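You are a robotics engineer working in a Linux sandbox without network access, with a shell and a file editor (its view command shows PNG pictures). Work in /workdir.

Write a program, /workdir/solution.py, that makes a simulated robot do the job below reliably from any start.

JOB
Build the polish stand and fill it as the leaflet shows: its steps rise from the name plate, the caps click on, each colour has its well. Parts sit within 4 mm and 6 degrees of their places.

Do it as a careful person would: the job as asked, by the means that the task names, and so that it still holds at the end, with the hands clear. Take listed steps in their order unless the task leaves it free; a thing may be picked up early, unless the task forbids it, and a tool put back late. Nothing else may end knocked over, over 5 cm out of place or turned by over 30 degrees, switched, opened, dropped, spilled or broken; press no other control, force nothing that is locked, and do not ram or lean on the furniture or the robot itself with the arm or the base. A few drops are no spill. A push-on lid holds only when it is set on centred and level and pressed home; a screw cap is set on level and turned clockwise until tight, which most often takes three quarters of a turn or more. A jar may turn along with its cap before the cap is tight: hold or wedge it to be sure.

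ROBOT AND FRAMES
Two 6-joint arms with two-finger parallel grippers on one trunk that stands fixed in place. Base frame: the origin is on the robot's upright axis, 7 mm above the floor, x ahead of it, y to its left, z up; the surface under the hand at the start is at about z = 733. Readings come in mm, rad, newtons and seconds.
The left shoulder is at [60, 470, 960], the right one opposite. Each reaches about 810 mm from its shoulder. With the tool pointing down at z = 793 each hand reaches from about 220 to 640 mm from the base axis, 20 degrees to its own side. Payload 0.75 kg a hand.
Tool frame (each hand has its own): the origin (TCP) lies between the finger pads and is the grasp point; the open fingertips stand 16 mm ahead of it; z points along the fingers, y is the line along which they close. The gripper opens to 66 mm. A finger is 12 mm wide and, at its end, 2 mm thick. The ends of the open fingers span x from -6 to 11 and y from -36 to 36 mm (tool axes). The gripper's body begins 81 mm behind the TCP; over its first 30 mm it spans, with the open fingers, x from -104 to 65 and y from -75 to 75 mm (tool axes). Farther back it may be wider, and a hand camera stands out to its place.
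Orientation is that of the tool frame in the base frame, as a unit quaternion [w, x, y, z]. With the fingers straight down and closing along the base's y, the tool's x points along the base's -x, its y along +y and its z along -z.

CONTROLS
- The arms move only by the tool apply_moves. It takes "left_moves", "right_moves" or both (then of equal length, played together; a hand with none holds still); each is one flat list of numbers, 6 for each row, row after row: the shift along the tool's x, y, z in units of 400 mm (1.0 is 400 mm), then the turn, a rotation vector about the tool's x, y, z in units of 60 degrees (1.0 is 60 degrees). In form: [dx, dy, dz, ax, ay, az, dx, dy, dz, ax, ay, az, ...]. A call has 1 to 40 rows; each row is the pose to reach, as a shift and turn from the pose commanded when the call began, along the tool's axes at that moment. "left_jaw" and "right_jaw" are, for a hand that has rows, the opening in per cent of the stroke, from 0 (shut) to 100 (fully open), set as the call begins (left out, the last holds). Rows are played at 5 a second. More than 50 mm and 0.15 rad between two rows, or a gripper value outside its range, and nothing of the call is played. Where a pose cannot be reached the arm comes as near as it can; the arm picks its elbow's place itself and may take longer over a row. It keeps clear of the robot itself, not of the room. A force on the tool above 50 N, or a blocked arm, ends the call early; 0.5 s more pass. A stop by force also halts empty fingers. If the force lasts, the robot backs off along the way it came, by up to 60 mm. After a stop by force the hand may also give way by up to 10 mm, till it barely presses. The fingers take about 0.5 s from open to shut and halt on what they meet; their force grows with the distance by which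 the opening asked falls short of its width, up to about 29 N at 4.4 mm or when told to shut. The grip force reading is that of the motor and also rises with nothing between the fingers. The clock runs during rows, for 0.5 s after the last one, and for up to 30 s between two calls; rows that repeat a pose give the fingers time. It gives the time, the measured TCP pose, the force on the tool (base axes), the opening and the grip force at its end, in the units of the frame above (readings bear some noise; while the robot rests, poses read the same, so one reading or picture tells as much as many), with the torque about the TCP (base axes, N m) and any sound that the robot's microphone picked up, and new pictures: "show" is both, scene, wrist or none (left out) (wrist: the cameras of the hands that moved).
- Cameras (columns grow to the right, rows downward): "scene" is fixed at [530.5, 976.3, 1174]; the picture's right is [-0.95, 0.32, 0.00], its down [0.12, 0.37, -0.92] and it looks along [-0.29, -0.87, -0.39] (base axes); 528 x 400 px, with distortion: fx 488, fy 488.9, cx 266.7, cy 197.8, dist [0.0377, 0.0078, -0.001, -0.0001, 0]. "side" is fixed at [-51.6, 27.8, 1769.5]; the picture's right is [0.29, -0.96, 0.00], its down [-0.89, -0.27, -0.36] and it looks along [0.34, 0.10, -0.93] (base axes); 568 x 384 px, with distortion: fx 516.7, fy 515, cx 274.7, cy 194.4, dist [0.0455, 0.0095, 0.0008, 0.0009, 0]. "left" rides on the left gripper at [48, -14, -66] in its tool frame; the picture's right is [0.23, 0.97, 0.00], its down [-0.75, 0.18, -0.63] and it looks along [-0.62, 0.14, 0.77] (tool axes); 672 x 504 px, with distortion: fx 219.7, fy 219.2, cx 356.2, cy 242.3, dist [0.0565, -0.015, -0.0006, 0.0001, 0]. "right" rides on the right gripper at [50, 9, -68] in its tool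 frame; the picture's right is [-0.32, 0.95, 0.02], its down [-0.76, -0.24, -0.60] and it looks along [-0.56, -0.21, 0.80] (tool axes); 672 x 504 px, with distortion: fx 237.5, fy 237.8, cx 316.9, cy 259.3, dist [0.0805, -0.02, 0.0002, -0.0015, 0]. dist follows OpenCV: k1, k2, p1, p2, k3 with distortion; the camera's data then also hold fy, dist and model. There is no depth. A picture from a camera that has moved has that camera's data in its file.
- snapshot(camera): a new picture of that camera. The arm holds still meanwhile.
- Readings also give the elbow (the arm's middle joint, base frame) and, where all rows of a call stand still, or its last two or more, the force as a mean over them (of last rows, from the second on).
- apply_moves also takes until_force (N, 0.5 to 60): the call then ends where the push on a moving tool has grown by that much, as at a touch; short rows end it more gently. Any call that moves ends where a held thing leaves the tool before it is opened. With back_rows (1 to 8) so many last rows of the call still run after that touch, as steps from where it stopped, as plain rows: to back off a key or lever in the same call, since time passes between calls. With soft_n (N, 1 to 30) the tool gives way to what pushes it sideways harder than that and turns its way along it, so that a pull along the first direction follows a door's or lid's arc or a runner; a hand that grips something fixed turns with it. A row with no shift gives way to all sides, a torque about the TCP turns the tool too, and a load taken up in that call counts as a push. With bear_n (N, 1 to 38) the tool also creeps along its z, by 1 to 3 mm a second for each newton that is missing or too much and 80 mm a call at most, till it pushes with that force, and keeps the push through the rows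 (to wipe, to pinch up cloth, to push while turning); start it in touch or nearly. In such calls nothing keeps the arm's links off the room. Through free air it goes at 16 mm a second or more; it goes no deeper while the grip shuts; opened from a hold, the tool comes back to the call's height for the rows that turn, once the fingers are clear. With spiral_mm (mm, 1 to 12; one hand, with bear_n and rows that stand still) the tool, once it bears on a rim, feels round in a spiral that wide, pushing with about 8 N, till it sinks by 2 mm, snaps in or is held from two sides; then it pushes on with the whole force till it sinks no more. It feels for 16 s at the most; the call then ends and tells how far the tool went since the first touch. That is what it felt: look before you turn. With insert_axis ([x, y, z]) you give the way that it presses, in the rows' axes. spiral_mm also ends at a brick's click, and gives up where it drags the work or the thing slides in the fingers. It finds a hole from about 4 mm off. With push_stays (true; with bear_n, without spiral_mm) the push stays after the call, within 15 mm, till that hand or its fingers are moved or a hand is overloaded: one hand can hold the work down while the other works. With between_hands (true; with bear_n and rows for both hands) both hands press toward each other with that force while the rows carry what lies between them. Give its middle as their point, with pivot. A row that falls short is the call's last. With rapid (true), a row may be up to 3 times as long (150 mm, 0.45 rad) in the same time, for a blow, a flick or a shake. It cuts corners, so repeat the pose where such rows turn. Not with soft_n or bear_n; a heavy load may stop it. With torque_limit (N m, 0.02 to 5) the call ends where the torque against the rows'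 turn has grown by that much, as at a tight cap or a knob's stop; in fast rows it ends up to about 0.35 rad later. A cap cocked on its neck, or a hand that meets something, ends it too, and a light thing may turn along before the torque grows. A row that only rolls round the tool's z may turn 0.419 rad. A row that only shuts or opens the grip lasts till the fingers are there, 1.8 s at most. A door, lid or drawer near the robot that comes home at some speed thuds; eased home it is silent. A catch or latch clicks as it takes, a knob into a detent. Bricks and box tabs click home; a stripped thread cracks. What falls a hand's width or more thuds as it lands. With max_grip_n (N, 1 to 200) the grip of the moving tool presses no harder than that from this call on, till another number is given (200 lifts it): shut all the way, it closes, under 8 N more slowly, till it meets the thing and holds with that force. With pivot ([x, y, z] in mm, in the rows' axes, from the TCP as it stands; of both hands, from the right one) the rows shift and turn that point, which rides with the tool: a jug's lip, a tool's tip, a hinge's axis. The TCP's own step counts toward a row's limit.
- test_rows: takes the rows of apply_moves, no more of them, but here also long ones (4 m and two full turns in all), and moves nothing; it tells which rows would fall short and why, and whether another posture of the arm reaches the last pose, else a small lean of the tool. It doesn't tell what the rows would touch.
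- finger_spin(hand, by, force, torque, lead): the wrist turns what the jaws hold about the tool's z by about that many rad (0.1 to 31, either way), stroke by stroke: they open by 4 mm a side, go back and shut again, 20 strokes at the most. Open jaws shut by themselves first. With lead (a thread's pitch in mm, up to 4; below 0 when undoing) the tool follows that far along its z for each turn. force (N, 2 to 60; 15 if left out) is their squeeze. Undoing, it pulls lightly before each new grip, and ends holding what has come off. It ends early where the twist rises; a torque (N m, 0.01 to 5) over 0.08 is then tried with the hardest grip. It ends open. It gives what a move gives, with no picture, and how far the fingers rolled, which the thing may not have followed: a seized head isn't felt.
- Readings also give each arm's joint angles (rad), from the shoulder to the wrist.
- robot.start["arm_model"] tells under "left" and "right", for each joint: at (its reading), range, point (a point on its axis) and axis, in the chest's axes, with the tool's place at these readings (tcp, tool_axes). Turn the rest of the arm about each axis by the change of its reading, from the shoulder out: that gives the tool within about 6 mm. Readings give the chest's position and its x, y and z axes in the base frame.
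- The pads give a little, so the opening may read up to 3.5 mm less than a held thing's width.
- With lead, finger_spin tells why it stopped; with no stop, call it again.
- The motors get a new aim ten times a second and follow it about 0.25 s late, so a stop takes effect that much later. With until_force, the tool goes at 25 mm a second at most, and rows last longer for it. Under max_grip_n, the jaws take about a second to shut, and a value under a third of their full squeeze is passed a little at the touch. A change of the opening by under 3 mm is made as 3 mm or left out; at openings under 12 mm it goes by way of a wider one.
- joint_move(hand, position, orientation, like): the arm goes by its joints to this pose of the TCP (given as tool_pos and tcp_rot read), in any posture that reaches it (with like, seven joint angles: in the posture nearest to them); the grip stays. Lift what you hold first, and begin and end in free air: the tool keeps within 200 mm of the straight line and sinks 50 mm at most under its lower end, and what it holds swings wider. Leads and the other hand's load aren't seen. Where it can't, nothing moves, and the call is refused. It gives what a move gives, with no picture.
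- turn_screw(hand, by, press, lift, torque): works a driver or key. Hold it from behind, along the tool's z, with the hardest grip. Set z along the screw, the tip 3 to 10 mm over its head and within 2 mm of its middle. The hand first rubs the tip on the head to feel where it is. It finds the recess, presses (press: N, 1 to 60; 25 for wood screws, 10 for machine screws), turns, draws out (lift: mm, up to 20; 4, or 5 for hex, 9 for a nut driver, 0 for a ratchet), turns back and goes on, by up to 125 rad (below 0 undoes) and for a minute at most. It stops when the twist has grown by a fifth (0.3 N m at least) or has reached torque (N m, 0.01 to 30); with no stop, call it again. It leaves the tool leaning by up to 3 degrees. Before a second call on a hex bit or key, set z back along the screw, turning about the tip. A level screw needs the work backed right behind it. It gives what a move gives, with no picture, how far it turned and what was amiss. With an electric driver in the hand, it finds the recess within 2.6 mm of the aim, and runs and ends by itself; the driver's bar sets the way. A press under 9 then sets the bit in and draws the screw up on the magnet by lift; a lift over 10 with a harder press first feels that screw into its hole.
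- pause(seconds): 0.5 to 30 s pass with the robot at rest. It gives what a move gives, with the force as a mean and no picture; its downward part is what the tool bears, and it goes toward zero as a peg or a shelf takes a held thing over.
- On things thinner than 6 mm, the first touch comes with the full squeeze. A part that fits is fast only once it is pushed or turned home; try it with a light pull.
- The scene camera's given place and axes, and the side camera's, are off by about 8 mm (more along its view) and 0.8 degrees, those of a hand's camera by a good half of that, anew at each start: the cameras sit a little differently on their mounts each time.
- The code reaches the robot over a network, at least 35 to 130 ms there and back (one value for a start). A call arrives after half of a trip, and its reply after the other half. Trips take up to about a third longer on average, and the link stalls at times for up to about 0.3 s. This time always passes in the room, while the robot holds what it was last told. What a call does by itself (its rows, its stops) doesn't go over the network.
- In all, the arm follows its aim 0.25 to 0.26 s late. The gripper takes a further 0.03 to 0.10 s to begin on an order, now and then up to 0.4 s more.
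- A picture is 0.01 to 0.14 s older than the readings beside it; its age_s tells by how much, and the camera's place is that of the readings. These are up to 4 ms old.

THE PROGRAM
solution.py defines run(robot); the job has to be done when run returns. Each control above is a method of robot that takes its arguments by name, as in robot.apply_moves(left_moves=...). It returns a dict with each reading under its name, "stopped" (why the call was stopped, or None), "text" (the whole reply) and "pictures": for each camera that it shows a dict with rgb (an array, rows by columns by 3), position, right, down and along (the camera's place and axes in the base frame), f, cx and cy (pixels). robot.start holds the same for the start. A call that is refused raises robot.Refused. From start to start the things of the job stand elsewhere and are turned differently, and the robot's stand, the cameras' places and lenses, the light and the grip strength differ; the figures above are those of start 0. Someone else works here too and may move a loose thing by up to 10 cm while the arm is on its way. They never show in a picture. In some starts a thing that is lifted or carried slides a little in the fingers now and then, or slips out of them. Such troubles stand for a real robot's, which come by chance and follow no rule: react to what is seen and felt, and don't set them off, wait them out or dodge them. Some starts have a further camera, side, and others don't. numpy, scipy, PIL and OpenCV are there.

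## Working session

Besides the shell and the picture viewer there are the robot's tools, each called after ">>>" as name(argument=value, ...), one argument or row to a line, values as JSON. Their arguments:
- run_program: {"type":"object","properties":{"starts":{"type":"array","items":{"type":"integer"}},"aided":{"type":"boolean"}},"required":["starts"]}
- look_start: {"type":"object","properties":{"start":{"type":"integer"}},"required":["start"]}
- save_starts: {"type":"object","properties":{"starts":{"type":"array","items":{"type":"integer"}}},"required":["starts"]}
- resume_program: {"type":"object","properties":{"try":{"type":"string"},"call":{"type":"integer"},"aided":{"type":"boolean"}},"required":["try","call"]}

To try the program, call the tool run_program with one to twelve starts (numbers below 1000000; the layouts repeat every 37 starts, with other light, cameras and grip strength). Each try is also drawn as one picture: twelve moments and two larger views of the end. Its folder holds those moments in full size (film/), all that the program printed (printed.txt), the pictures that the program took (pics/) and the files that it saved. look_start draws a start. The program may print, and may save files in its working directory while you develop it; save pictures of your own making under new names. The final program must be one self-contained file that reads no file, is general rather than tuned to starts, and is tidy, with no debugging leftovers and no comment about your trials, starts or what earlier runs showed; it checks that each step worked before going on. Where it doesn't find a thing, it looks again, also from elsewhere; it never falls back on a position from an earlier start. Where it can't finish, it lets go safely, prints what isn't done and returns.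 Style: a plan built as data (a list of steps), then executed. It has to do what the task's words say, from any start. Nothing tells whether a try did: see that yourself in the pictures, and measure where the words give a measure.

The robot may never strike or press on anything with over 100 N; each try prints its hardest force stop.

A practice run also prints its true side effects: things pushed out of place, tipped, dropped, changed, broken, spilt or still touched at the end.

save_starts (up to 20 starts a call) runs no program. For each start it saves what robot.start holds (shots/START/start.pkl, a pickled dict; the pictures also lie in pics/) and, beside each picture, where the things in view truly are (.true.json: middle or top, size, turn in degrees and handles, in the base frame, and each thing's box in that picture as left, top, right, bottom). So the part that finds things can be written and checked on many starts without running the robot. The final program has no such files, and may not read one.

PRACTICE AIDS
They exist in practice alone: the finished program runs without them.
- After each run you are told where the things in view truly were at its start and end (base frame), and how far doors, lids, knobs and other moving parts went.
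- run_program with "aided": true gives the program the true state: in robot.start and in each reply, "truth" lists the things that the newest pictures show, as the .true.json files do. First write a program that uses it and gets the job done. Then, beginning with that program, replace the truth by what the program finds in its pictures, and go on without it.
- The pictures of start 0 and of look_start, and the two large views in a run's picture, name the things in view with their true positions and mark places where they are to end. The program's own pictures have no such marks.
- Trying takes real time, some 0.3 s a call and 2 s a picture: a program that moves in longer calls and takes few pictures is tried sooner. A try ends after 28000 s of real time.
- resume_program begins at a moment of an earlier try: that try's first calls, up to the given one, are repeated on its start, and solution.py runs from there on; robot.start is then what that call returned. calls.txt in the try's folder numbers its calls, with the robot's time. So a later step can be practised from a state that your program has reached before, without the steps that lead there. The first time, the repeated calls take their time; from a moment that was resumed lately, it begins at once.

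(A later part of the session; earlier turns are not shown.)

>>> run_program(
  starts=[0,3,6],
)

```text
start 0: the program ran to its end; ended at 201 s after 75 calls; force stops 0; side effects: none; picture: runs/013_start0/film.png
truly, at the start (base frame, mm): stepped side middle [349.0, 341.0, 797.0], turned 90.0 degrees; stepped side middle [350.0, 295.0, 797.0], turned 90.0 degrees; bamboo shelf middle [217.0, 368.0, 750.0], turned -88.0 degrees; gel polish bottle middle [309.0, 18.0, 776.0], turned 141.0 degrees; gel polish bottle middle [280.0, -31.0, 776.0], turned 91.0 degrees; gel polish bottle middle [433.0, -57.0, 776.0], turned -52.0 degrees; bamboo shelf middle [232.0, 142.0, 750.0], turned 93.0 degrees; gel polish bottle middle [451.0, -231.0, 747.0], turned -178.0 degrees; gel polish bottle middle [373.0, -146.0, 776.0], turned 99.0 degrees; gel polish bottle middle [307.0, -138.0, 776.0], turned 28.0 degrees; bamboo shelf middle [229.0, -65.0, 750.0], turned 89.0 degrees; gel polish bottle middle [449.0, 25.0, 776.0], turned 80.0 degrees; gel polish bottle middle [379.0, 14.0, 776.0], turned -2.0 degrees; gel polish bottle middle [337.0, -31.0, 776.0], turned 145.0 degrees; peg cap middle [417.0, 541.0, 740.0], turned -80.0 degrees; peg cap middle [470.0, 418.0, 740.0], turned -35.0 degrees
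truly, at the end (base frame, mm): stepped side middle [356.0, 73.0, 800.0], turned -89.0 degrees; stepped side middle [353.0, 226.0, 800.0], turned -89.0 degrees; bamboo shelf middle [217.0, 368.0, 750.0], turned -88.0 degrees; gel polish bottle middle [309.0, 18.0, 776.0], turned 141.0 degrees; gel polish bottle middle [280.0, -31.0, 776.0], turned 91.0 degrees; gel polish bottle middle [433.0, -57.0, 776.0], turned -52.0 degrees; bamboo shelf middle [232.0, 142.0, 750.0], turned 93.0 degrees; gel polish bottle middle [451.0, -231.0, 747.0], turned -178.0 degrees; gel polish bottle middle [373.0, -146.0, 776.0], turned 99.0 degrees; gel polish bottle middle [307.0, -138.0, 776.0], turned 28.0 degrees; bamboo shelf middle [229.0, -65.0, 750.0], turned 89.0 degrees; gel polish bottle middle [449.0, 25.0, 776.0], turned 80.0 degrees; gel polish bottle middle [379.0, 14.0, 776.0], turned -2.0 degrees; gel polish bottle middle [337.0, -31.0, 776.0], turned 145.0 degrees; peg cap middle [417.0, 541.0, 740.0], turned -80.0 degrees; peg cap middle [470.0, 418.0, 740.0], turned -35.0 degrees
CRASH  w.sides],PEG)) for k in range(3)]
                              ~~~~^^^^^^^^^^^^^^^^^^^^^^^^^^^^^^^^^^^^^^^^^^^^^^^^^^^^^^^^^^^^^^^^^^
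  File "solution.py", line 1427, in move
    _,p,h=min(c,key=lambda x:x[0]);a=h.arm
          ~~~^^^^^^^^^^^^^^^^^^^^^
ValueError: min() iterable argument is empty

start 3: the program ran to its end; ended at 440 s after 181 calls; force stops 0; side effects: the hand isn't clear of ps beige; picture: runs/013_start3/film.png
truly, at the start (base frame, mm): stepped side middle [418.0, 223.0, 810.0], turned 92.0 degrees; stepped side middle [419.0, 177.0, 810.0], turned 92.0 degrees; bamboo shelf middle [298.0, 240.0, 762.0], turned 84.0 degrees; gel polish bottle middle [455.0, -178.0, 789.0], turned 124.0 degrees; gel polish bottle middle [460.0, -138.0, 789.0], turned -150.0 degrees; gel polish bottle middle [547.0, -102.0, 779.0], turned 126.0 degrees; bamboo shelf middle [295.0, 36.0, 762.0], turned 91.0 degrees; gel polish bottle middle [339.0, -303.0, 779.0], turned -111.0 degrees; gel polish bottle middle [384.0, -91.0, 789.0], turned 132.0 degrees; gel polish bottle middle [508.0, 112.0, 789.0], turned -165.0 degrees; bamboo shelf middle [296.0, -177.0, 762.0], turned 92.0 degrees; gel polish bottle middle [411.0, -247.0, 789.0], turned -41.0 degrees; gel polish bottle middle [446.0, -305.0, 779.0], turned 11.0 degrees; gel polish bottle middle [347.0, -192.0, 789.0], turned 71.0 degrees; peg cap middle [529.0, 347.0, 752.0], turned -105.0 degrees; peg cap middle [393.0, 424.0, 752.0], turned 12.0 degrees
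truly, at the end (base frame, mm): stepped side middle [427.0, -40.0, 813.0], turned -89.0 degrees; stepped side middle [423.0, 113.0, 813.0], turned -89.0 degrees; bamboo shelf middle [425.0, 37.0, 823.0], turned -89.0 degrees; gel polish bottle middle [455.0, -178.0, 789.0], turned 124.0 degrees; gel polish bottle middle [469.0, 38.0, 883.0], turned -150.0 degrees; gel polish bottle middle [547.0, -102.0, 779.0], turned 126.0 degrees; bamboo shelf middle [381.0, 36.0, 795.0], turned -89.0 degrees; gel polish bottle middle [339.0, -303.0, 779.0], turned -111.0 degrees; gel polish bottle middle [384.0, -92.0, 789.0], turned 132.0 degrees; gel polish bottle middle [509.0, 112.0, 789.0], turned -165.0 degrees; bamboo shelf middle [469.0, 38.0, 852.0], turned -89.0 degrees; gel polish bottle middle [470.0, -4.0, 883.0], turned -88.0 degrees; gel polish bottle middle [446.0, -305.0, 779.0], turned 11.0 degrees; gel polish bottle middle [347.0, -193.0, 789.0], turned 71.0 degrees; peg cap middle [529.0, 347.0, 752.0], turned -105.0 degrees; peg cap middle [393.0, 424.0, 752.0], turned 12.0 degrees

start 6: the program ran to its end; ended at 273 s after 107 calls; force stops 0; side effects: the hand isn't clear of ps shelf2; picture: runs/013_start6/film.png
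truly, at the start (base frame, mm): stepped side middle [422.0, 342.0, 794.0], turned 89.0 degrees; stepped side middle [421.0, 298.0, 794.0], turned 89.0 degrees; bamboo shelf middle [271.0, 408.0, 748.0], turned 135.0 degrees; gel polish bottle middle [344.0, 25.0, 774.0], turned 178.0 degrees; gel polish bottle middle [364.0, -199.0, 764.0], turned -23.0 degrees; gel polish bottle middle [349.0, -29.0, 774.0], turned 109.0 degrees; bamboo shelf middle [295.0, 154.0, 748.0], turned 84.0 degrees; gel polish bottle middle [477.0, -143.0, 774.0], turned 44.0 degrees; gel polish bottle middle [434.0, -89.0, 774.0], turned 31.0 degrees; gel polish bottle middle [391.0, -30.0, 774.0], turned 73.0 degrees; bamboo shelf middle [288.0, -57.0, 748.0], turned 87.0 degrees; gel polish bottle middle [534.0, -14.0, 764.0], turned 25.0 degrees; gel polish bottle middle [426.0, 2.0, 774.0], turned -45.0 degrees; gel polish bottle middle [476.0, -72.0, 774.0], turned 101.0 degrees; peg cap middle [338.0, 441.0, 747.0], turned 106.0 degrees; peg cap middle [520.0, 512.0, 738.0], turned 44.0 degrees
truly, at the end (base frame, mm): stepped side middle [421.0, 238.0, 797.0], turned -91.0 degrees; stepped side middle [419.0, 89.0, 797.0], turned -91.0 degrees; bamboo shelf middle [420.0, 163.0, 807.0], turned -90.0 degrees; gel polish bottle middle [344.0, 24.0, 774.0], turned 178.0 degrees; gel polish bottle middle [364.0, -199.0, 764.0], turned -23.0 degrees; gel polish bottle middle [349.0, -29.0, 774.0], turned 109.0 degrees; bamboo shelf middle [377.0, 163.0, 779.0], turned 89.0 degrees; gel polish bottle middle [477.0, -143.0, 774.0], turned 44.0 degrees; gel polish bottle middle [435.0, -90.0, 774.0], turned 31.0 degrees; gel polish bottle middle [391.0, -30.0, 774.0], turned 73.0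 degrees; bamboo shelf middle [287.0, -58.0, 748.0], turned 87.0 degrees; gel polish bottle middle [534.0, -14.0, 764.0], turned 25.0 degrees; gel polish bottle middle [426.0, 1.0, 774.0], turned -45.0 degrees; gel polish bottle middle [476.0, -73.0, 774.0], turned 101.0 degrees; peg cap middle [338.0, 441.0, 747.0], turned 106.0 degrees; peg cap middle [520.0, 512.0, 738.0], turned 44.0 degrees
CRASH ~~~~~~^^^^^^^^^^^^^^^^^^^^^^^^^^^^^
  File "solution.py", line 1047, in send
    raise Trouble(f"the {self.name} arm was stopped: {reply['stopped']}")
<run_path>.Trouble: the left arm was stopped: stopped in row 6 (left hand): the held thing left the tool; the commanded pose is now the measured one
```

```bash
cd /workdir && ls && wc -l src/*.py exp/e_build.py
```

```text
dev
exp
pics
py
runs
shots
solution.py
src
start0
tools
view
   16 src/00_header.py
  105 src/10_geometry.py
   56 src/20_linkage.py
   44 src/25_shapes.py
  112 src/27_parts.py
  197 src/30_views.py
  121 src/32_fit.py
  244 src/34_find.py
   36 src/36_chart.py
  155 src/40_arm.py
  138 src/50_plan.py
   61 src/55_scene.py
  102 src/60_worker.py
   45 exp/e_build.py
 1432 total
```

```bash
cd /workdir && cat exp/e_build.py && cat runs/013_start3/out.txt | cut -c1-220
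```

```text
def log(a,tag,T):
    P=a.tool@a.held;print('  ',a.robot.n,tag,'off',between(T,P)*DEG,'F',a.force,'open',a.opening,[l for l in a.text.splitlines() if not l.startswith(('left_','right_','time','chest','left joints','right joints'))]);return P[2,3]-T[2,3]
def move(w,L,place):
    S=w.scene;p=None
    for _ in range(4):
        c=[]
        for q in [p] if p else L:
            H=plan_hops(q,[(place.pose,0)],S.rests(q),w.arms,S.obstacles(q),lambda a,t:0)
            if H:c.append((cheapest_route.total,q,H[0]))
        _,p,h=min(c,key=lambda x:x[0]);a=h.arm
        print(a.robot.n,'HOP',p.kind.name,a.name,h.grip.point,h.grip.turned[:3,2],origin(h.end),h.last)
        spin=inverse(place.pose)@h.end;goal=(lambda:place.pose@spin) if h.last else (lambda:h.end);entry=place.entry*h.last
        over=lambda z:raised(goal(),z)@inverse(a.held)
        def see():
            w.refit_load(a)
            for o,_ in place.anchors*h.last:w.refit(o,[a.view],STEADY)
        p.pose=h.start;w.take(a,p,h.grip)
        w.travel(a,over(entry+25),look=True);see()
        a.line(over(entry+7),pace=6,look=True);see()
        if not h.last:a.line(over(-1.5),pace=3);log(a,'down',goal())
        elif p.kind is CAP:
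            for z in np.arange(entry+1,-14,-3):
                a.line(over(z),pace=3);log(a,'to %.0f'%z,goal())
                if abs(z)<1.6:a.look()
            a.bear(15,spiral_mm=3);log(a,'spiral',goal())
        else:
            a.line(over(entry+2),pace=3);log(a,'above',goal())
            a.line(over(entry-7),pace=3)
            if log(a,'in',goal())>entry-3.5:a.look();a.bear(6,spiral_mm=4);log(a,'spiral',goal())
            a.line(over(-3),pace=4);log(a,'down',goal())
        a.ease();a.stay(2,opening=h.grip.width+12,look=True);log(a,'open',goal());p.pose=place.pose if h.last else h.end;a.load=None;V=[a.view]
        a.line(raised(a.tool,70 if p.kind is SIDE else 35),pace=12,look=True);w.refit(p,V+[a.view],(3,3,3,.05,.05,.05))
        if h.last:break
    L.remove(p);return p
def run(robot):
    w=Worker(robot);w.look_round();w.take_stock();S=w.scene;b=S.base
    L=S.all(SIDE);w.sides=[move(w,L,Place(b,[(b,(0,y,SEAT))],TAB)) for y in(-SPAN,SPAN)][::-1]
    dump_state(w,f'state_{robot.n}.pkl')
    L=S.all(SHELF);w.shelves=[move(w,L,Place(b,[(s,((k-1)*STEP,0,TREADS[k])) for s in w.sides],PEG)) for k in range(3)]
    dump_state(w,f'state_{robot.n}.pkl')
    L=S.all(CAP)
    for k in(2,0):move(w,L,Place(b,[(w.sides[0],((k-1)*STEP,0,TREADS[k]+13))],PEG-13))
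    L=[p for p in S.all(BOTTLE) if p.up[2]>.9]
    for y in(-1,0):move(w,L,Place(b,[(w.shelves[2],(0,y*WELL_PITCH,WELL_FLOOR))],13-WELL_FLOOR))
    dump_state(w,f'state_{robot.n}.pkl')
base [422.6  40.2 761.2] yaw 1.7 tilt 0.4 s 1.004 sup 0.81 n 1552
rack [422.6  40.2 759.7] yaw 1.7 tilt 0.4 s 1.004 sup 0.00 n 0
leaflet [690.1  11.1 879. ] yaw -81.4 tilt 59.8 s 1.000 sup 0.85 n 992
platform [  0.    0.  418.5] yaw 0.0 tilt 0.0 s 1.000 sup 0.00 n 0
basin [579.2 601.  791.8] yaw 1.6 tilt 0.0 s 0.951 sup 0.78 n 479
shelf [295.2  36.9 760.7] yaw 1.4 tilt 0.1 s 1.004 sup 0.81 n 1380
shelf [ 296.4 -176.3  760.9] yaw 1.7 tilt 0.7 s 1.004 sup 0.79 n 1288
shelf [297.  240.9 760.5] yaw -5.5 tilt 0.2 s 1.004 sup 0.78 n 1219
bottle [507.5 113.8 787. ] yaw 3.8 tilt 0.6 s 1.004 sup 0.76 n 343
bottle [ 547.1 -100.6  777.4] yaw -2.0 tilt 0.2 s 1.004 sup 0.72 n 383
bottle [ 460.2 -137.   787.2] yaw 0.7 tilt 0.4 s 1.004 sup 0.73 n 346
bottle [383.8 -90.6 787.4] yaw 8.4 tilt 0.2 s 1.004 sup 0.70 n 389
bottle [ 347.3 -191.7  787.4] yaw 0.1 tilt 0.1 s 1.004 sup 0.71 n 376
bottle [ 339.7 -303.   777.7] yaw 1.3 tilt 0.1 s 1.004 sup 0.79 n 390
bottle [ 447.  -304.9  777.4] yaw -2.0 tilt 0.0 s 1.004 sup 0.80 n 332
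bottle [ 411.8 -246.7  787.1] yaw 3.3 tilt 0.5 s 1.004 sup 0.79 n 383
bottle [ 455.6 -177.1  787.2] yaw 2.7 tilt 0.4 s 1.004 sup 0.80 n 319
side [418.7 178.5 807.5] yaw -178.3 tilt 0.4 s 1.004 sup 0.58 n 972
side [417.5 224.3 807.5] yaw -178.4 tilt 0.4 s 1.004 sup 0.58 n 904
cap [391.7 425.8 750.2] yaw -0.9 tilt 0.1 s 1.004 sup 0.69 n 82
cap [472.8 309.1 759.5] yaw 1.3 tilt 0.4 s 1.004 sup 0.68 n 116
cap [511.5 203.3 759.1] yaw -8.7 tilt 0.2 s 1.004 sup 0.66 n 99
cap [498.1 408.7 749.6] yaw 19.8 tilt 0.7 s 1.004 sup 0.65 n 113
cap [438.5 330.1 759.6] yaw 1.8 tilt 0.6 s 1.004 sup 0.64 n 129
cap [528.1 349.1 749.6] yaw 6.6 tilt 0.6 s 1.004 sup 0.60 n 121
44 HOP side left [ 8.  0. 48.] [ 0.5   0.   -0.87] [424.9  -36.6  756.79] True
    refit side [ 0.4   0.87 -0.42  0.09 -0.24  0.15] 0.75 92
    refit side [-0.52 -0.03 -0.61  0.06  0.16 -0.25] 0.63 186
    closed 6.7 [ 0.65  0.15 -0.21  0.01 -0.16 -0.15]
    load [ 0.06 -0.64 -0.88  0.1  -0.57  0.66] 0.62 32
    refit base [-0.54  0.1   0.01  0.01 -0.02 -0.12] 0.92 64
    load [-0.63 -0.12 -0.64  0.06 -0.51  0.22] 0.73 33
    refit base [-0.1  -0.   -0.02 -0.01  0.    0.08] 0.69 11
   52 above off [-0.99  1.21 10.2   0.23  0.23 -0.19] F [ 5.3 -9.1  2.8] open 6.7 []
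   53 in off [-0.52  0.96  4.17  0.38  0.13 -0.4 ] F [-9.3 16.7  5. ] open 6.7 []
   54 down off [-0.23  0.21  0.66  0.02  0.02 -0.41] F [-2.8  3.6  8.2] open 6.7 []
   56 open off [-0.61 -0.09  0.43 -0.12  0.14 -0.33] F [ 1.2 -2.6 -1.8] open 19.6 []
    refit side [ 0.57 -0.51 -0.71 -0.14 -0.12  0.03] 0.71 175
57 HOP side left [ 8.  0. 48.] [ 0.  0. -1.] [419.75 117.08 756.51] True
    refit side [ 0.03 -0.05 -0.03 -0.17  0.03 -0.33] 0.70 132
    refit side [-0.3  -0.14 -0.53 -0.07 -0.02  0.46] 0.71 260
    closed 6.7 [-0.77  0.59 -1.74  0.07  0.2   0.11]
    load [ 1.7  -0.3  -0.42  0.04  1.8   0.42] 0.90 45
    refit base [ 0.22  0.32  0.85  0.07  0.02 -0.06] 0.61 50
    load [-0.15 -0.19 -0.68  0.06 -0.55 -0.24] 0.83 45
    refit base [-0.18  0.07  0.43  0.05  0.02  0.08] 0.85 27
   65 above off [-1.37  0.04 14.06  0.07  0.19 -0.1 ] F [-11.   10.6   0.1] open 6.7 []
   66 in off [ 0.89 -1.19  5.67 -0.45 -0.25  0.43] F [ 2.6 -2.6  4. ] open 6.7 []
   67 down off [ 1.06 -1.43 -1.46 -0.23 -0.37  0.06] F [ 4.4 -3.7  8.4] open 6.7 []
   69 open off [ 1.18 -1.62 -1.49 -0.22 -0.48  0.05] F [ 6.1 -5.3 -1.3] open 20.0 []
    refit side [ 1.16 -0.67 -2.08 -0.28 -0.45  0.29] 0.76 180
70 HOP shelf left [0.  0.  6.5] [ 0.  0. -1.] [378.71  38.62 786.14] True
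    refit shelf [ 0.22  0.16  0.25 -0.09  0.1  -0.07] 0.89 201
    refit shelf [-0.04  0.09 -0.15 -0.04  0.   -0.02] 0.88 414
    closed 41.4 [ 0.76 -1.88  0.44 -0.3  -0.1  -0.25]
    load [-0.88 -0.08 -0.4   0.02  0.18 -0.1 ] 0.75 193
    refit side [ 0.01 -0.14 -0.08  0.   -0.    0.01] 0.27 1
    refit side [0. 0. 0. 0. 0. 0.] 0.00 0
    load [ 0.25  0.64  0.12  0.03 -0.01 -0.09] 0.74 192
    refit side [ 0.81 -0.13 -0.07 -0.   -0.    0.  ] 0.71 5
    refit side [0. 0. 0. 0. 0. 0.] 0.00 0
   78 above off [-0.82  0.57 21.27  0.17  0.35 -0.14] F [-10.   12.3   1.8] open 41.4 []
   79 in off [-0.88  0.64 11.97  0.31  0.04 -0.02] F [ 1.7 -4.   3.3] open 41.4 []
   80 down off [-0.75 -0.24  0.54  0.13  0.05  0.18] F [-4.6  5.6 10.2] open 41.4 []
   82 open off [-0.32  0.29  0.96  0.21 -0.04  0.26] F [ 7.1 -7.8 -0.5] open 54.4 []
    refit shelf [-0.55  0.19  0.59  0.04  0.11  0.27] 0.83 400
83 HOP shelf left [0.  0.  6.5] [ 0.  0. -1.] [423.3   40.09 814.68] True
    refit shelf [-0.1   0.11  0.3  -0.11  0.16 -0.05] 0.90 204
    refit shelf [-0.07 -0.01  0.04  0.04  0.22 -0.01] 0.90 413
    closed 41.4 [ 2.52 -1.67  0.51 -0.23 -0.28 -0.19]
    load [-0.36  0.27  5.22 -0.01 -0.24 -0.09] 0.77 199
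    refit side [ 0.52 -0.1  -0.04  0.    0.01 -0.01] 0.57 3
    refit side [0. 0. 0. 0. 0. 0.] 0.00 0
    load [-0.24 -0.   -0.08 -0.01  0.    0.07] 0.77 199
    refit side [ 0.19  0.08  0.06 -0.   -0.01  0.  ] 0.46 7
    refit side [0. 0. 0. 0. 0. 0.] 0.00 0
   91 above off [-0.25 -0.54 23.67  0.06  0.15  0.07] F [ 1.4 -1.1  4.3] open 41.1 []
   92 in off [-0.9  -0.45 13.24  0.05  0.16  0.02] F [ 1.1 -2.3  4.5] open 41.1 []
   93 down off [-0.57 -1.48  0.64 -0.3  -0.14  0.11] F [  7.4 -10.5  12.6] open 41.1 []
   95 open off [-0.39 -0.95  0.66 -0.3  -0.14  0.11] F [ 4.5 -5.2 -0.7] open 54.0 []
    refit shelf [-0.91 -0.33  0.58 -0.07 -0.16  0.21] 0.76 402
96 HOP shelf right [0.  0.  6.5] [-0.   -0.5  -0.87] [467.85  41.61 843.26] True
    refit shelf [-0.15 -0.04 -0.5   0.05 -0.26 -0.02] 0.90 217
    refit shelf [-0.04 -0.05  0.03  0.06 -0.28  0.02] 0.90 458
    closed 41.1 [-0.18 -0.1  -1.26  0.19  0.32 -0.08]
    load [ 0.13  0.05  0.11  0.08 -0.01 -0.03] 0.86 222
    refit side [-1.64 -1.38  0.18 -0.01  0.01  0.14] 0.73 7
    refit side [0. 0. 0. 0. 0. 0.] 0.00 0
    load [-0.31  0.01  0.09  0.1  -0.05 -0.01] 0.84 224
    refit side [-0.16 -0.55 -0.54  0.04 -0.03 -0.35] 0.62 16
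    refit side [ 0.33  2.13 -0.65 -0.02  0.    0.  ] 0.50 5
   105 above off [ 0.07 -0.54 22.39 -0.36 -0.02  0.15] F [-15.2 -14.5  -0.2] open 41.1 []
   106 in off [-0.63 -1.91 11.3  -0.28 -0.09  0.17] F [-1.8 -2.1  3. ] open 41.1 []
   107 down off [ 0.1   0.15  0.97  0.38 -0.44  0.28] F [ 0.6 -0.3  8.5] open 41.1 []
   109 open off [-0.09  0.04  0.46  0.3  -0.32  0.14] F [11.3  9.4  0.1] open 54.0 []
    refit shelf [ 0.07 -0.88  1.1   0.01 -0.09  0.15] 0.84 451
110 HOP cap left [0.  0.  6.2] [ 0.  0. -1.] [464.61 116.47 855.96] True
    refit cap [-0.05  0.08 -0.13 -0.01 -0.01 -0.57] 0.43 34
    refit cap [-0.1  -0.15  0.41 -0.11 -0.1  -0.72] 0.46 77
    closed 14.1 [-0.21  0.18 -1.46 -0.02 -0.03  0.1 ]
    load [ 0.31  0.04  0.32  0.   -0.24 -0.  ] 0.47 15
    refit side [ 1.1   1.81  0.66 -0.01  0.05 -0.25] 0.50 26
    load [-0.03 -0.01 -0.05  0.    0.02  0.  ] 0.64 14
    refit side [-0.17 -0.15  0.07  0.01  0.08  0.16] 0.58 38
   119 to 9 off [ 0.35  0.09  9.07 -0.1  -0.03 -0.01] F [ 3.4 -3.5  2.7] open 14.1 []
   120 to 6 off [ 0.16  0.47  5.87  0.12  0.04 -0.03] F [-1.   1.4  3.4] open 14.1 []
   121 to 3 off [-0.34 -0.55  3.57  0.11  0.05 -0.18] F [ 0.5 -1.3  4.4] open 14.1 []
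   122 to 0 off [-0.14 -1.73  2.25 -0.18 -0.18  0.06] F [ 4.7 -3.7  8.7] open 14.1 []
   124 to -3 off [ 0.58 -3.53  1.9  -0.67 -0.49 -0.32] F [ 8.9 -7.9 13.5] open 14.1 []
   125 to -6 off [ 0.63 -3.84  1.84 -0.71 -0.75  0.04] F [ 0.3 -1.7 12.1] open 14.1 []
   126 to -9 off [ 0.65 -4.22  1.84 -0.84 -1.03 -0.34] F [-8.   6.2 13.1] open 14.1 []
   127 to -12 off [ 1.31 -5.56  1.4  -1.11 -0.99 -0.19] F [ 1.1 -2.4 18.4] open 14.1 []
   128 spiral off [ 1.11 -8.2   1.73 -0.21 -0.45 -0.03] F [ 1.7  0.  16.5] open 14.1 ['the left tool went since the first touch: [0.6, -2.7, 0.1]']
   130 open off [  2.   -10.71   0.69  -0.94  -0.85   0.57] F [10.4 -9.1  6.3] open 27.4 []
    refit cap [ 1.07 -0.73  1.68 -0.75  0.77  1.02] 0.34 80
131 HOP cap left [0.  0.  6.2] [ 0.  0. -1.] [377.42 115.29 799.38] True
    refit cap [-0.18  0.09 -0.01 -0.02  0.02 -0.33] 0.57 34
    refit cap [ 0.06 -0.08  0.07 -0.12  0.09 -0.46] 0.53 77
    closed 14.1 [ 1.58 -1.05  1.07 -0.18 -0.13  0.18]
    load [ 0.6   0.21 -0.17 -0.01 -0.05  0.01] 0.89 17
    refit side [-1.23  2.8  -0.21  0.03 -0.03 -0.54] 0.24 19
    load [ 0.31 -0.06 -0.07  0.01  0.23 -0.01] 0.51 17
    refit side [ 0.54 -0.68  0.1   0.    0.    0.03] 0.46 16
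   140 to 9 off [ 0.38 -0.76  9.51 -0.11 -0.25 -0.06] F [-8.9  9.   1.7] open 14.1 []
   141 to 6 off [ 0.13 -0.37  5.81 -0.11 -0.25 -0.07] F [-0.4 -0.2  3.4] open 14.1 []
   142 to 3 off [ 1.03 -0.99  3.08 -0.23 -0.24  0.03] F [-5.   6.6  3.5] open 14.1 []
   143 to 0 off [ 0.89 -1.02  2.07 -0.35 -0.1   0.03] F [ 0.6 -0.5 10.9] open 14.1 []
   145 to -3 off [ 1.06 -1.55  2.01 -0.36 -0.46  0.02] F [-1.3  2.  12.1] open 14.1 []
   146 to -6 off [ 1.35 -1.79  1.78 -0.47 -0.44  0.02] F [-0.3  0.1 15.4] open 14.1 []
   147 to -9 off [ 1.6  -2.11  1.59 -0.58 -0.56  0.01] F [-1.   0.6 20.4] open 14.1 []
   148 to -12 off [ 1.58 -2.37  1.53 -0.72 -0.67  0.13] F [-8.3  8.7 22.6] open 14.1 []
   149 spiral off [ 1.76 -3.36  2.04  0.01 -0.01 -0.42] F [-5.7  7.6 14.5] open 14.1 ['the left tool went since the first touch: [0.4, -1.1, 0.4]']
   151 open off [ 1.32 -4.97  2.26 -0.22 -0.25  0.04] F [-4.3  5.1  0.2] open 27.4 []
    refit cap [ 0.93 -0.93  1.98 -0.59 -1.8   0.22] 0.54 81
152 HOP bottle right [ 0.    0.   53.75] [ 0.26  0.   -0.97] [468.68  -1.42 846.8 ] True
    refit bottle [ 0.16 -0.86 -0.15  0.15 -0.01  0.73] 0.85 53
    refit bottle [ 0.12  0.   -0.11  0.03 -0.04  0.56] 0.83 124
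    closed 14.8 [ 1.29  0.26  0.24 -0.01 -0.22 -0.2 ]
    load [-0.31 -0.03 -0.01  0.03  0.07  0.02] 0.87 30
    refit shelf [ 1.91 -1.9  -0.08 -0.02  0.01 -0.43] 0.82 144
    load [ 0.25 -0.13  0.78  0.06  0.29  0.08] 0.88 31
    refit shelf [-0.05 -0.06 -0.17  0.02  0.05 -0.03] 0.83 160
   163 above off [-1.11 -0.81 11.1  -0.18  0.37  0.03] F [-14.6 -17.   -3.5] open 14.8 []
   164 in off [-0.95 -0.5   0.88 -0.19  0.37  0.17] F [18.5 21.2 -0.6] open 14.8 []
   165 down off [-0.19  0.42 -0.58  0.26  0.    0.25] F [17.9 20.8  1.7] open 14.8 []
   167 open off [-0.77  0.05 -2.4   0.12  0.08  0.24] F [11.9 13.3  1.9] open 27.8 []
    refit bottle [-0.98  0.71  0.74  0.34  0.81  0.78] 0.83 113
168 HOP bottle right [ 0.   0.  52.5] [ 0.5   0.   -0.87] [469.04  38.77 846.63] True
    refit bottle [ 0.33 -0.52  0.69  0.49 -0.29  0.8 ] 0.79 95
    refit bottle [-0.12 -0.44 -0.27 -0.37  0.16 -0.36] 0.83 203
    closed 14.8 [-0.37 -1.06 -2.06 -0.14 -0.03  0.08]
    load [ 0.44 -0.23  0.17  0.06  0.61 -0.17] 0.73 75
    refit shelf [ 0.28  0.44  0.02 -0.03 -0.02 -0.38] 0.84 67
    load [-0.33  0.26  0.14  0.01 -0.39 -0.02] 0.80 75
    refit shelf [-0.27  0.27  0.26 -0.05 -0.01 -0.16] 0.82 61
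   176 above off [-0.63 -1.73 10.29 -0.24  0.28 -0.03] F [-15.6 -15.3  -2.8] open 14.8 []
   177 in off [-0.16 -1.44  0.46 -0.15  0.22 -0.11] F [0.  0.3 5.5] open 14.8 []
   178 down off [-0.13  1.94  0.74  0.49  0.01 -0.3 ] F [2.3 2.9 8.8] open 14.8 []
   180 open off [-0.48  1.47 -0.25  0.43  0.1  -0.28] F [11.4 11.9  0.6] open 27.8 []
    refit bottle [ 0.62 -0.59  0.68  0.93 -0.64 -0.61] 0.83 192
cpu 23 mem 224
```

```bash
cd /workdir && cat src/00_header.py src/10_geometry.py src/20_linkage.py src/25_shapes.py src/27_parts.py
```

```text
"""Builds the polish stand and fills it as the leaflet shows."""

from functools import cached_property

import cv2
import numpy as np
from numpy.linalg import norm
from scipy.ndimage import maximum_filter
from scipy.optimize import linear_sum_assignment
from scipy.sparse import csr_matrix
from scipy.spatial import cKDTree
from scipy.spatial.transform import Rotation


class Trouble(Exception):
    """A step did not work out; the text says why."""
# ---------------------------------------------------------------- poses (4 x 4, mm)

X, Y, Z = np.eye(3)


def unit(v):
    return v / np.maximum(norm(v, axis=-1, keepdims=True), 1e-9)


def dot(a, b):
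    return np.einsum("...i,...i->...", a, b)


def frame(position=(0, 0, 0), rotation=np.eye(3)):
    position, rotation = np.asarray(position, float), np.asarray(rotation, float)
    pose = np.zeros(np.broadcast_shapes(position.shape[:-1], rotation.shape[:-2]) + (4, 4))
    pose[..., :3, :3], pose[..., :3, 3], pose[..., 3, 3] = rotation, position, 1
    return pose


def turn(axis, angle):
    """Turn about the axis named "x", "y" or "z"; the angle may be an array."""
    i, j = {"x": (1, 2), "y": (2, 0), "z": (0, 1)}[axis]
    pose = np.zeros(np.shape(angle) + (4, 4)) + np.eye(4)
    pose[..., i, i] = pose[..., j, j] = np.cos(angle)
    pose[..., j, i], pose[..., i, j] = np.sin(angle), -np.sin(angle)
    return pose


def origin(pose):
    return pose[..., :3, 3]


def inverse(pose):
    back = np.swapaxes(pose[..., :3, :3], -1, -2)
    return frame(-dot(back, origin(pose)[..., None, :]), back)


def carry(pose, points):
    """Points (n, 3) given in a pose's own axes, in the axes that the pose is given in."""
    points = np.asarray(points, float)
    if points.ndim == 1:
        return pose[..., :3, :3] @ points + origin(pose)
    return points @ np.swapaxes(pose[..., :3, :3], -1, -2) + origin(pose)[..., None, :]


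def nudge(pose, step):
    """Shift by step[:3] and turn about the pose's own origin by the rotation vector step[3:]."""
    step = np.asarray(step, float)
    spin = Rotation.from_rotvec(step[..., 3:]).as_matrix()
    return frame(origin(pose) + step[..., :3], spin @ pose[..., :3, :3])


def between(first, second):
    """The step that nudges the first pose into the second."""
    spin = second[..., :3, :3] @ np.swapaxes(first[..., :3, :3], -1, -2)
    return np.concatenate([origin(second) - origin(first), Rotation.from_matrix(spin).as_rotvec()], -1)


def raised(pose, height):
    return frame(np.multiply.outer(height, Z)) @ pose


def heading(vector):
    return np.arctan2(vector[..., 1], vector[..., 0])


def angle_between(a, b):
    return np.arctan2(norm(np.cross(a, b), axis=-1), dot(a, b))


def swing(pose, source, target):
    """The pose after the least turn about its origin that takes one direction into another."""
    axis = np.cross(source, target)
    if norm(axis) < 1e-6:
        axis = np.cross(source, [0.6, 0.64, 0.48])
    return nudge(pose, np.r_[0, 0, 0, unit(axis) * angle_between(source, target)])


def grid(*axes):
    return np.stack(np.meshgrid(*axes, indexing="ij"), -1).astype(float)


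def combinations(*axes):
    return grid(*axes).reshape(-1, len(axes))


def circle(radius, count=16):
    return radius * turn("z", np.arange(count) * 2 * np.pi / count)[:, :3, 0]


def straight(first, second, count=12):
    return nudge(first, np.outer(np.linspace(0, 1, count), between(first, second)))


def pointing(position, yaw=0, tilt=0, spin=0):
    """A tool pose: fingers down, then tipped toward the yaw and spun about themselves (degrees)."""
    return (frame(position) @ turn("z", np.radians(yaw)) @ turn("y", np.pi - np.radians(tilt))
            @ turn("z", np.radians(spin)))


def upright_axes(x):
    """Axes with this x, a level y and a z that points upward."""
    x, y = unit(x), unit(np.cross(Z, x))
    return np.array([x, y, np.cross(x, y)]).T
# ---------------------------------------------------------------- arm kinematics

MOVING = [0, 1, 3, 4, 5, 6]


class Linkage:
    """One arm's links. Angles: waist, shoulder, elbow, forearm roll, wrist pitch, tool roll."""

    def __init__(self, model, chest):
        points, axes = np.array(model["point"]), np.array(model["axis"])
        mirror = np.sign(axes[0, 2])
        self.signs = np.array([mirror, 1, 1, mirror, 1, mirror])
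        self.shoulder = points[1] + chest
        upper = points[3] - points[1]
        self.upper, self.fore = norm(upper), norm(points[5] - points[3])
        self.hand = norm(model["tcp"] - points[5])
        self.crook = np.arctan2(np.cross(Z, upper) @ axes[1], upper[2]) - model["at"][1]
        self.low, self.high = np.array(model["range"])[MOVING].T
        self.low[2:5], self.high[3] = (self.crook + 0.1, -2.3, 0.15), 2.3

    def links(self, angles):
        """The pose of the link behind each joint."""
        a = np.moveaxis(angles, -1, 0)
        waist = frame(self.shoulder) @ turn("z", a[0])
        upper = waist @ turn("y", a[1] + self.crook)
        fore = upper @ frame(self.upper * Z) @ turn("y", a[2] - self.crook)
        rolled = fore @ frame(self.fore * Z) @ turn("z", a[3])
        wrist = rolled @ turn("y", a[4])
        return waist, upper, fore, rolled, wrist, wrist @ frame(self.hand * Z) @ turn("z", a[5])

    def tool(self, angles):
        return self.links(angles)[-1]

    def rates(self, angles, point):
        """Shift of a point on the hand and turn of the hand for each joint's radian (6 x 6)."""
        links = self.links(angles)
        axes = np.array([link[:3, k] for link, k in zip(links, (2, 1, 1, 2, 1, 2))])
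        return np.c_[np.cross(axes, point - origin(np.array(links))), axes].T

    def angles(self, pose):
        """Joint angles for tool poses; out of reach they are those of the outstretched arm."""
        wrist = origin(pose) - self.hand * pose[..., :3, 2] - self.shoulder
        cosine = (dot(wrist, wrist) - self.upper ** 2 - self.fore ** 2) / (2 * self.upper * self.fore)
        bend = np.arccos(np.clip(cosine, -1, 1))
        waist = heading(wrist)
        lean = (np.arctan2(norm(wrist[..., :2], axis=-1), wrist[..., 2])
                - np.arctan2(self.fore * np.sin(bend), self.upper + self.fore * np.cos(bend)))
        m = turn("y", -lean - bend) @ turn("z", -waist) @ pose
        return np.stack([waist, lean - self.crook, bend + self.crook,
                         np.arctan2(m[..., 1, 2], m[..., 0, 2]),
                         np.arccos(np.clip(m[..., 2, 2], -1, 1)),
                         np.arctan2(m[..., 2, 1], -m[..., 2, 0])], -1)

    def slack(self, angles):
        """How far the tightest joint is from its limit (rad); below zero it is past it."""
        return np.minimum(angles - self.low, self.high - angles).min(-1)
# ---------------------------------------------------------------- shapes

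def prism_distance(points, half, radius):
    """Signed distance from an upright box with rounded corners, or from a cylinder."""
    x, y = abs(points[..., 0]) - (half[0] - radius), abs(points[..., 1]) - (half[1] - radius)
    flat = np.hypot(np.maximum(x, 0), np.maximum(y, 0)) + np.minimum(np.maximum(x, y), 0) - radius
    tall = abs(points[..., 2]) - half[2]
    return np.hypot(np.maximum(flat, 0), np.maximum(tall, 0)) + np.minimum(np.maximum(flat, tall), 0)


def box_points(xs, ys, zs, spacing):
    """Points on the faces of a box."""
    ticks = [np.linspace(a, b, int(np.ceil(abs(b - a) / spacing)) + 1) for a, b in (xs, ys, zs)]
    points = combinations(*ticks)
    return points[((points == points[0]) | (points == points[-1])).any(1)]


def finger_points():
    """A finger's surface; y counts outward from its pad."""
    #         z, pad from and to x, back from and to x, thickness
    cuts = np.array([(-72, -19, 19, -19, 19, 27), (-45, -19, 19, -28, 28, 27),
                     (-28, -15, 17, -21, 22, 21), (16, -2, 10, -2, 10, 2)], float)
    points = []
    for z in (16, 12, 8, 3, -2, -8, -14, -21, -28, -36, -45, -54, -63, -72):
        a, b, c, d, thick = (np.interp(z, cuts[:, 0], column) for column in cuts.T[1:])
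        ring = np.array([(a, 0, z), (b, 0, z), (d, thick, z), (c, thick, z), (a, 0, z)])
        for start, end in zip(ring, ring[1:]):
            points.extend(np.linspace(start, end, int(norm(end - start) / (7 - z / 9)) + 2)[:-1])
    return np.array(points)


FINGER = finger_points()
PALM = np.r_[box_points((-25, 25), (-75, 75), (-98, -72), 14),
             box_points((-104, -55), (-22, 22), (-135, -96), 17),
             box_points((-35, 35), (-35, 35), (-230, -130), 35)]


def fingers(opening):
    return [(FINGER + Y * opening / 2) * [1, side, 1] for side in (1, -1)]


def hand_points(opening, mount):
    camera = carry(mount, box_points((-9, 9), (-9, 9), (-22, -2), 10))
    return np.concatenate(fingers(opening) + [PALM, camera])
# ---------------------------------------------------------------- the parts, at their nominal size

class Piece:
    """A convex prism with rounded corners; its profile lists (height, inset) from the bottom up.

    With one level only it is a mark on another piece. `look` tells how it stands out in a picture.
    """

    def __init__(self, look, place, half, radius, profile):
        self.look, self.radius, self.solid = look, radius, len(profile) > 1
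        bottom, top = profile[0][0], profile[-1][0]
        self.middle, self.half = np.r_[place, (bottom + top) / 2], np.r_[half, (top - bottom) / 2]
        count = 32 if radius else 4
        way = turn("z", (np.arange(count) + 0.5) * 2 * np.pi / count)[:, :2, 0]
        core = place + np.sign(way) * (self.half[:2] - radius)
        self.corners = np.concatenate([np.c_[core + way * (radius - inset), np.full(count, z)]
                                       for z, inset in profile])

    def distance(self, points):
        return prism_distance(points - self.middle, self.half, self.radius)


def slab(look, place, half, *heights, radius=0):
    return Piece(look, place, half, radius, [(z, 0) for z in heights])


def turned(look, place, radius, *profile):
    return Piece(look, place, (radius, radius), radius, profile)


class Kind:
    """A rigid shape. Its origin is the middle of its underside."""

    def __init__(self, name, pieces, ways_round=1):
        self.name, self.pieces, self.round = name, pieces, ways_round > 2
        self.spins = turn("z", np.arange(ways_round) * 2 * np.pi / ways_round)
        self.solids = [piece for piece in pieces if piece.solid]
        self.corners = np.concatenate([piece.corners for piece in pieces])
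        self.height = self.corners[:, 2].max()
        self.extent = norm(self.corners - Z * self.height / 2, axis=1).max()

    @cached_property
    def box(self):
        return box_points(*zip(self.corners.min(0), self.corners.max(0)), 15)


STEP, TREADS, TAB, PEG = 44.0, (30.0, 58.5, 87.0), 12.0, 21.0
SPAN, WELL_PITCH, WELL_FLOOR = 76.5, 42.0, 3.0

BASE = Kind("base", [slab(None, (0, 0), (71.8, 94.4), 0, 15, radius=8),
                     slab("light", (0, 0), (71.8, 94.4), 15, radius=8)]
            + [slab("dark", (0, y), (43.5, 4.3), 15) for y in (-SPAN, SPAN)])
MAT = Kind("mat", [slab(None, (-28.5, 0), (131.5, 325), -10, 0)])
TABLE = Kind("table", [slab(None, (0, 0), (900, 1200), -300, -10)])
PLATFORM = Kind("platform", [slab(None, (0, 0), (180, 590), 775, 837)])
RACK = Kind("rack", [slab(None, (0, 160), (52, 35), 0, 12)])
BASIN = Kind("basin", [slab(None, (0, 0), (167, 141), -20, 86, radius=30),
                       slab("plain", (0, 0), (163, 137), 86, radius=30)])
SIDE = Kind("side", [slab(None, (0, 0), (44, 4), 0, TAB)]
            + [slab("plain", ((k - 1) * STEP, 0), (STEP / 2, 4), TAB, z) for k, z in enumerate(TREADS)]
            + [turned("copper", ((k - 1) * STEP, 0), 3.1, (z, 0), (z + PEG - 3, 0), (z + PEG, 1.5))
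               for k, z in enumerate(TREADS)])
SHELF = Kind("shelf", [slab("bamboo", (0, 0), (21, 91), 0, 13, radius=3)]
             + [turned("dark", (0, y), 3.8, (13, 0)) for y in (-SPAN, SPAN)]
             + [turned("dark", (0, k * WELL_PITCH), 14.5, (13, 0)) for k in (-1, 0, 1)], 2)
CAP = Kind("cap", [turned("plain", (0, 0), 7.6, (0, 0), (9, 0), (12.4, 1.6))], 24)
BOTTLE = Kind("bottle", [turned("plain", (0, 0), 13.8, (0, 1.8), (3, 0), (28, 0), (33, 1.8), (36, 5.5)),
                         turned("dark", (0, 0), 8.1, (36, 0), (66, 0.7), (67, 1.5))], 24)

CHART = np.array([135.0, -105.0])
RINGS = [CHART + (20.2 * column, 21.2 * row) for row in (1, 0, -1) for column in (-1, 0, 1)]
LEAFLET = Kind("leaflet", [slab(None, (0, 0), (211, 153), -25, 0), slab("dark", CHART, (45.7, 34.8), 0, radius=4)]
               + [turned("dark", ring, 3.3, (0, 0)) for ring in RINGS])


class Part:
    """A thing of some kind, at some pose and of some scale."""

    def __init__(self, kind, pose, scale=1.0):
        self.kind, self.pose, self.scale = kind, pose, scale
        self.support, self.seen, self.backing = 0.0, 0, np.zeros(len(kind.pieces))

    def at(self, pose):
        return Part(self.kind, pose, self.scale)

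    def point(self, local):
        return carry(self.pose, np.multiply(local, self.scale))

    def local(self, points):
        return (points - origin(self.pose)) @ self.pose[:3, :3] / self.scale

    @property
    def middle(self):
        return self.point(Z * self.kind.height / 2)

    @property
    def up(self):
        return self.pose[:3, 2]

    @property
    def lowest(self):
        return self.point(self.kind.corners)[:, 2].min()

    def levelled(self):
        """The pose; a round part that does not stand is taken with its y axis level."""
        if not self.kind.round or abs(self.up[2]) > 0.95:
            return self.pose
        return self.pose @ turn("z", heading(self.pose[2]))

    def distance(self, points):
        local = self.local(points)
        return self.scale * np.min([piece.distance(local) for piece in self.kind.solids], 0)
```

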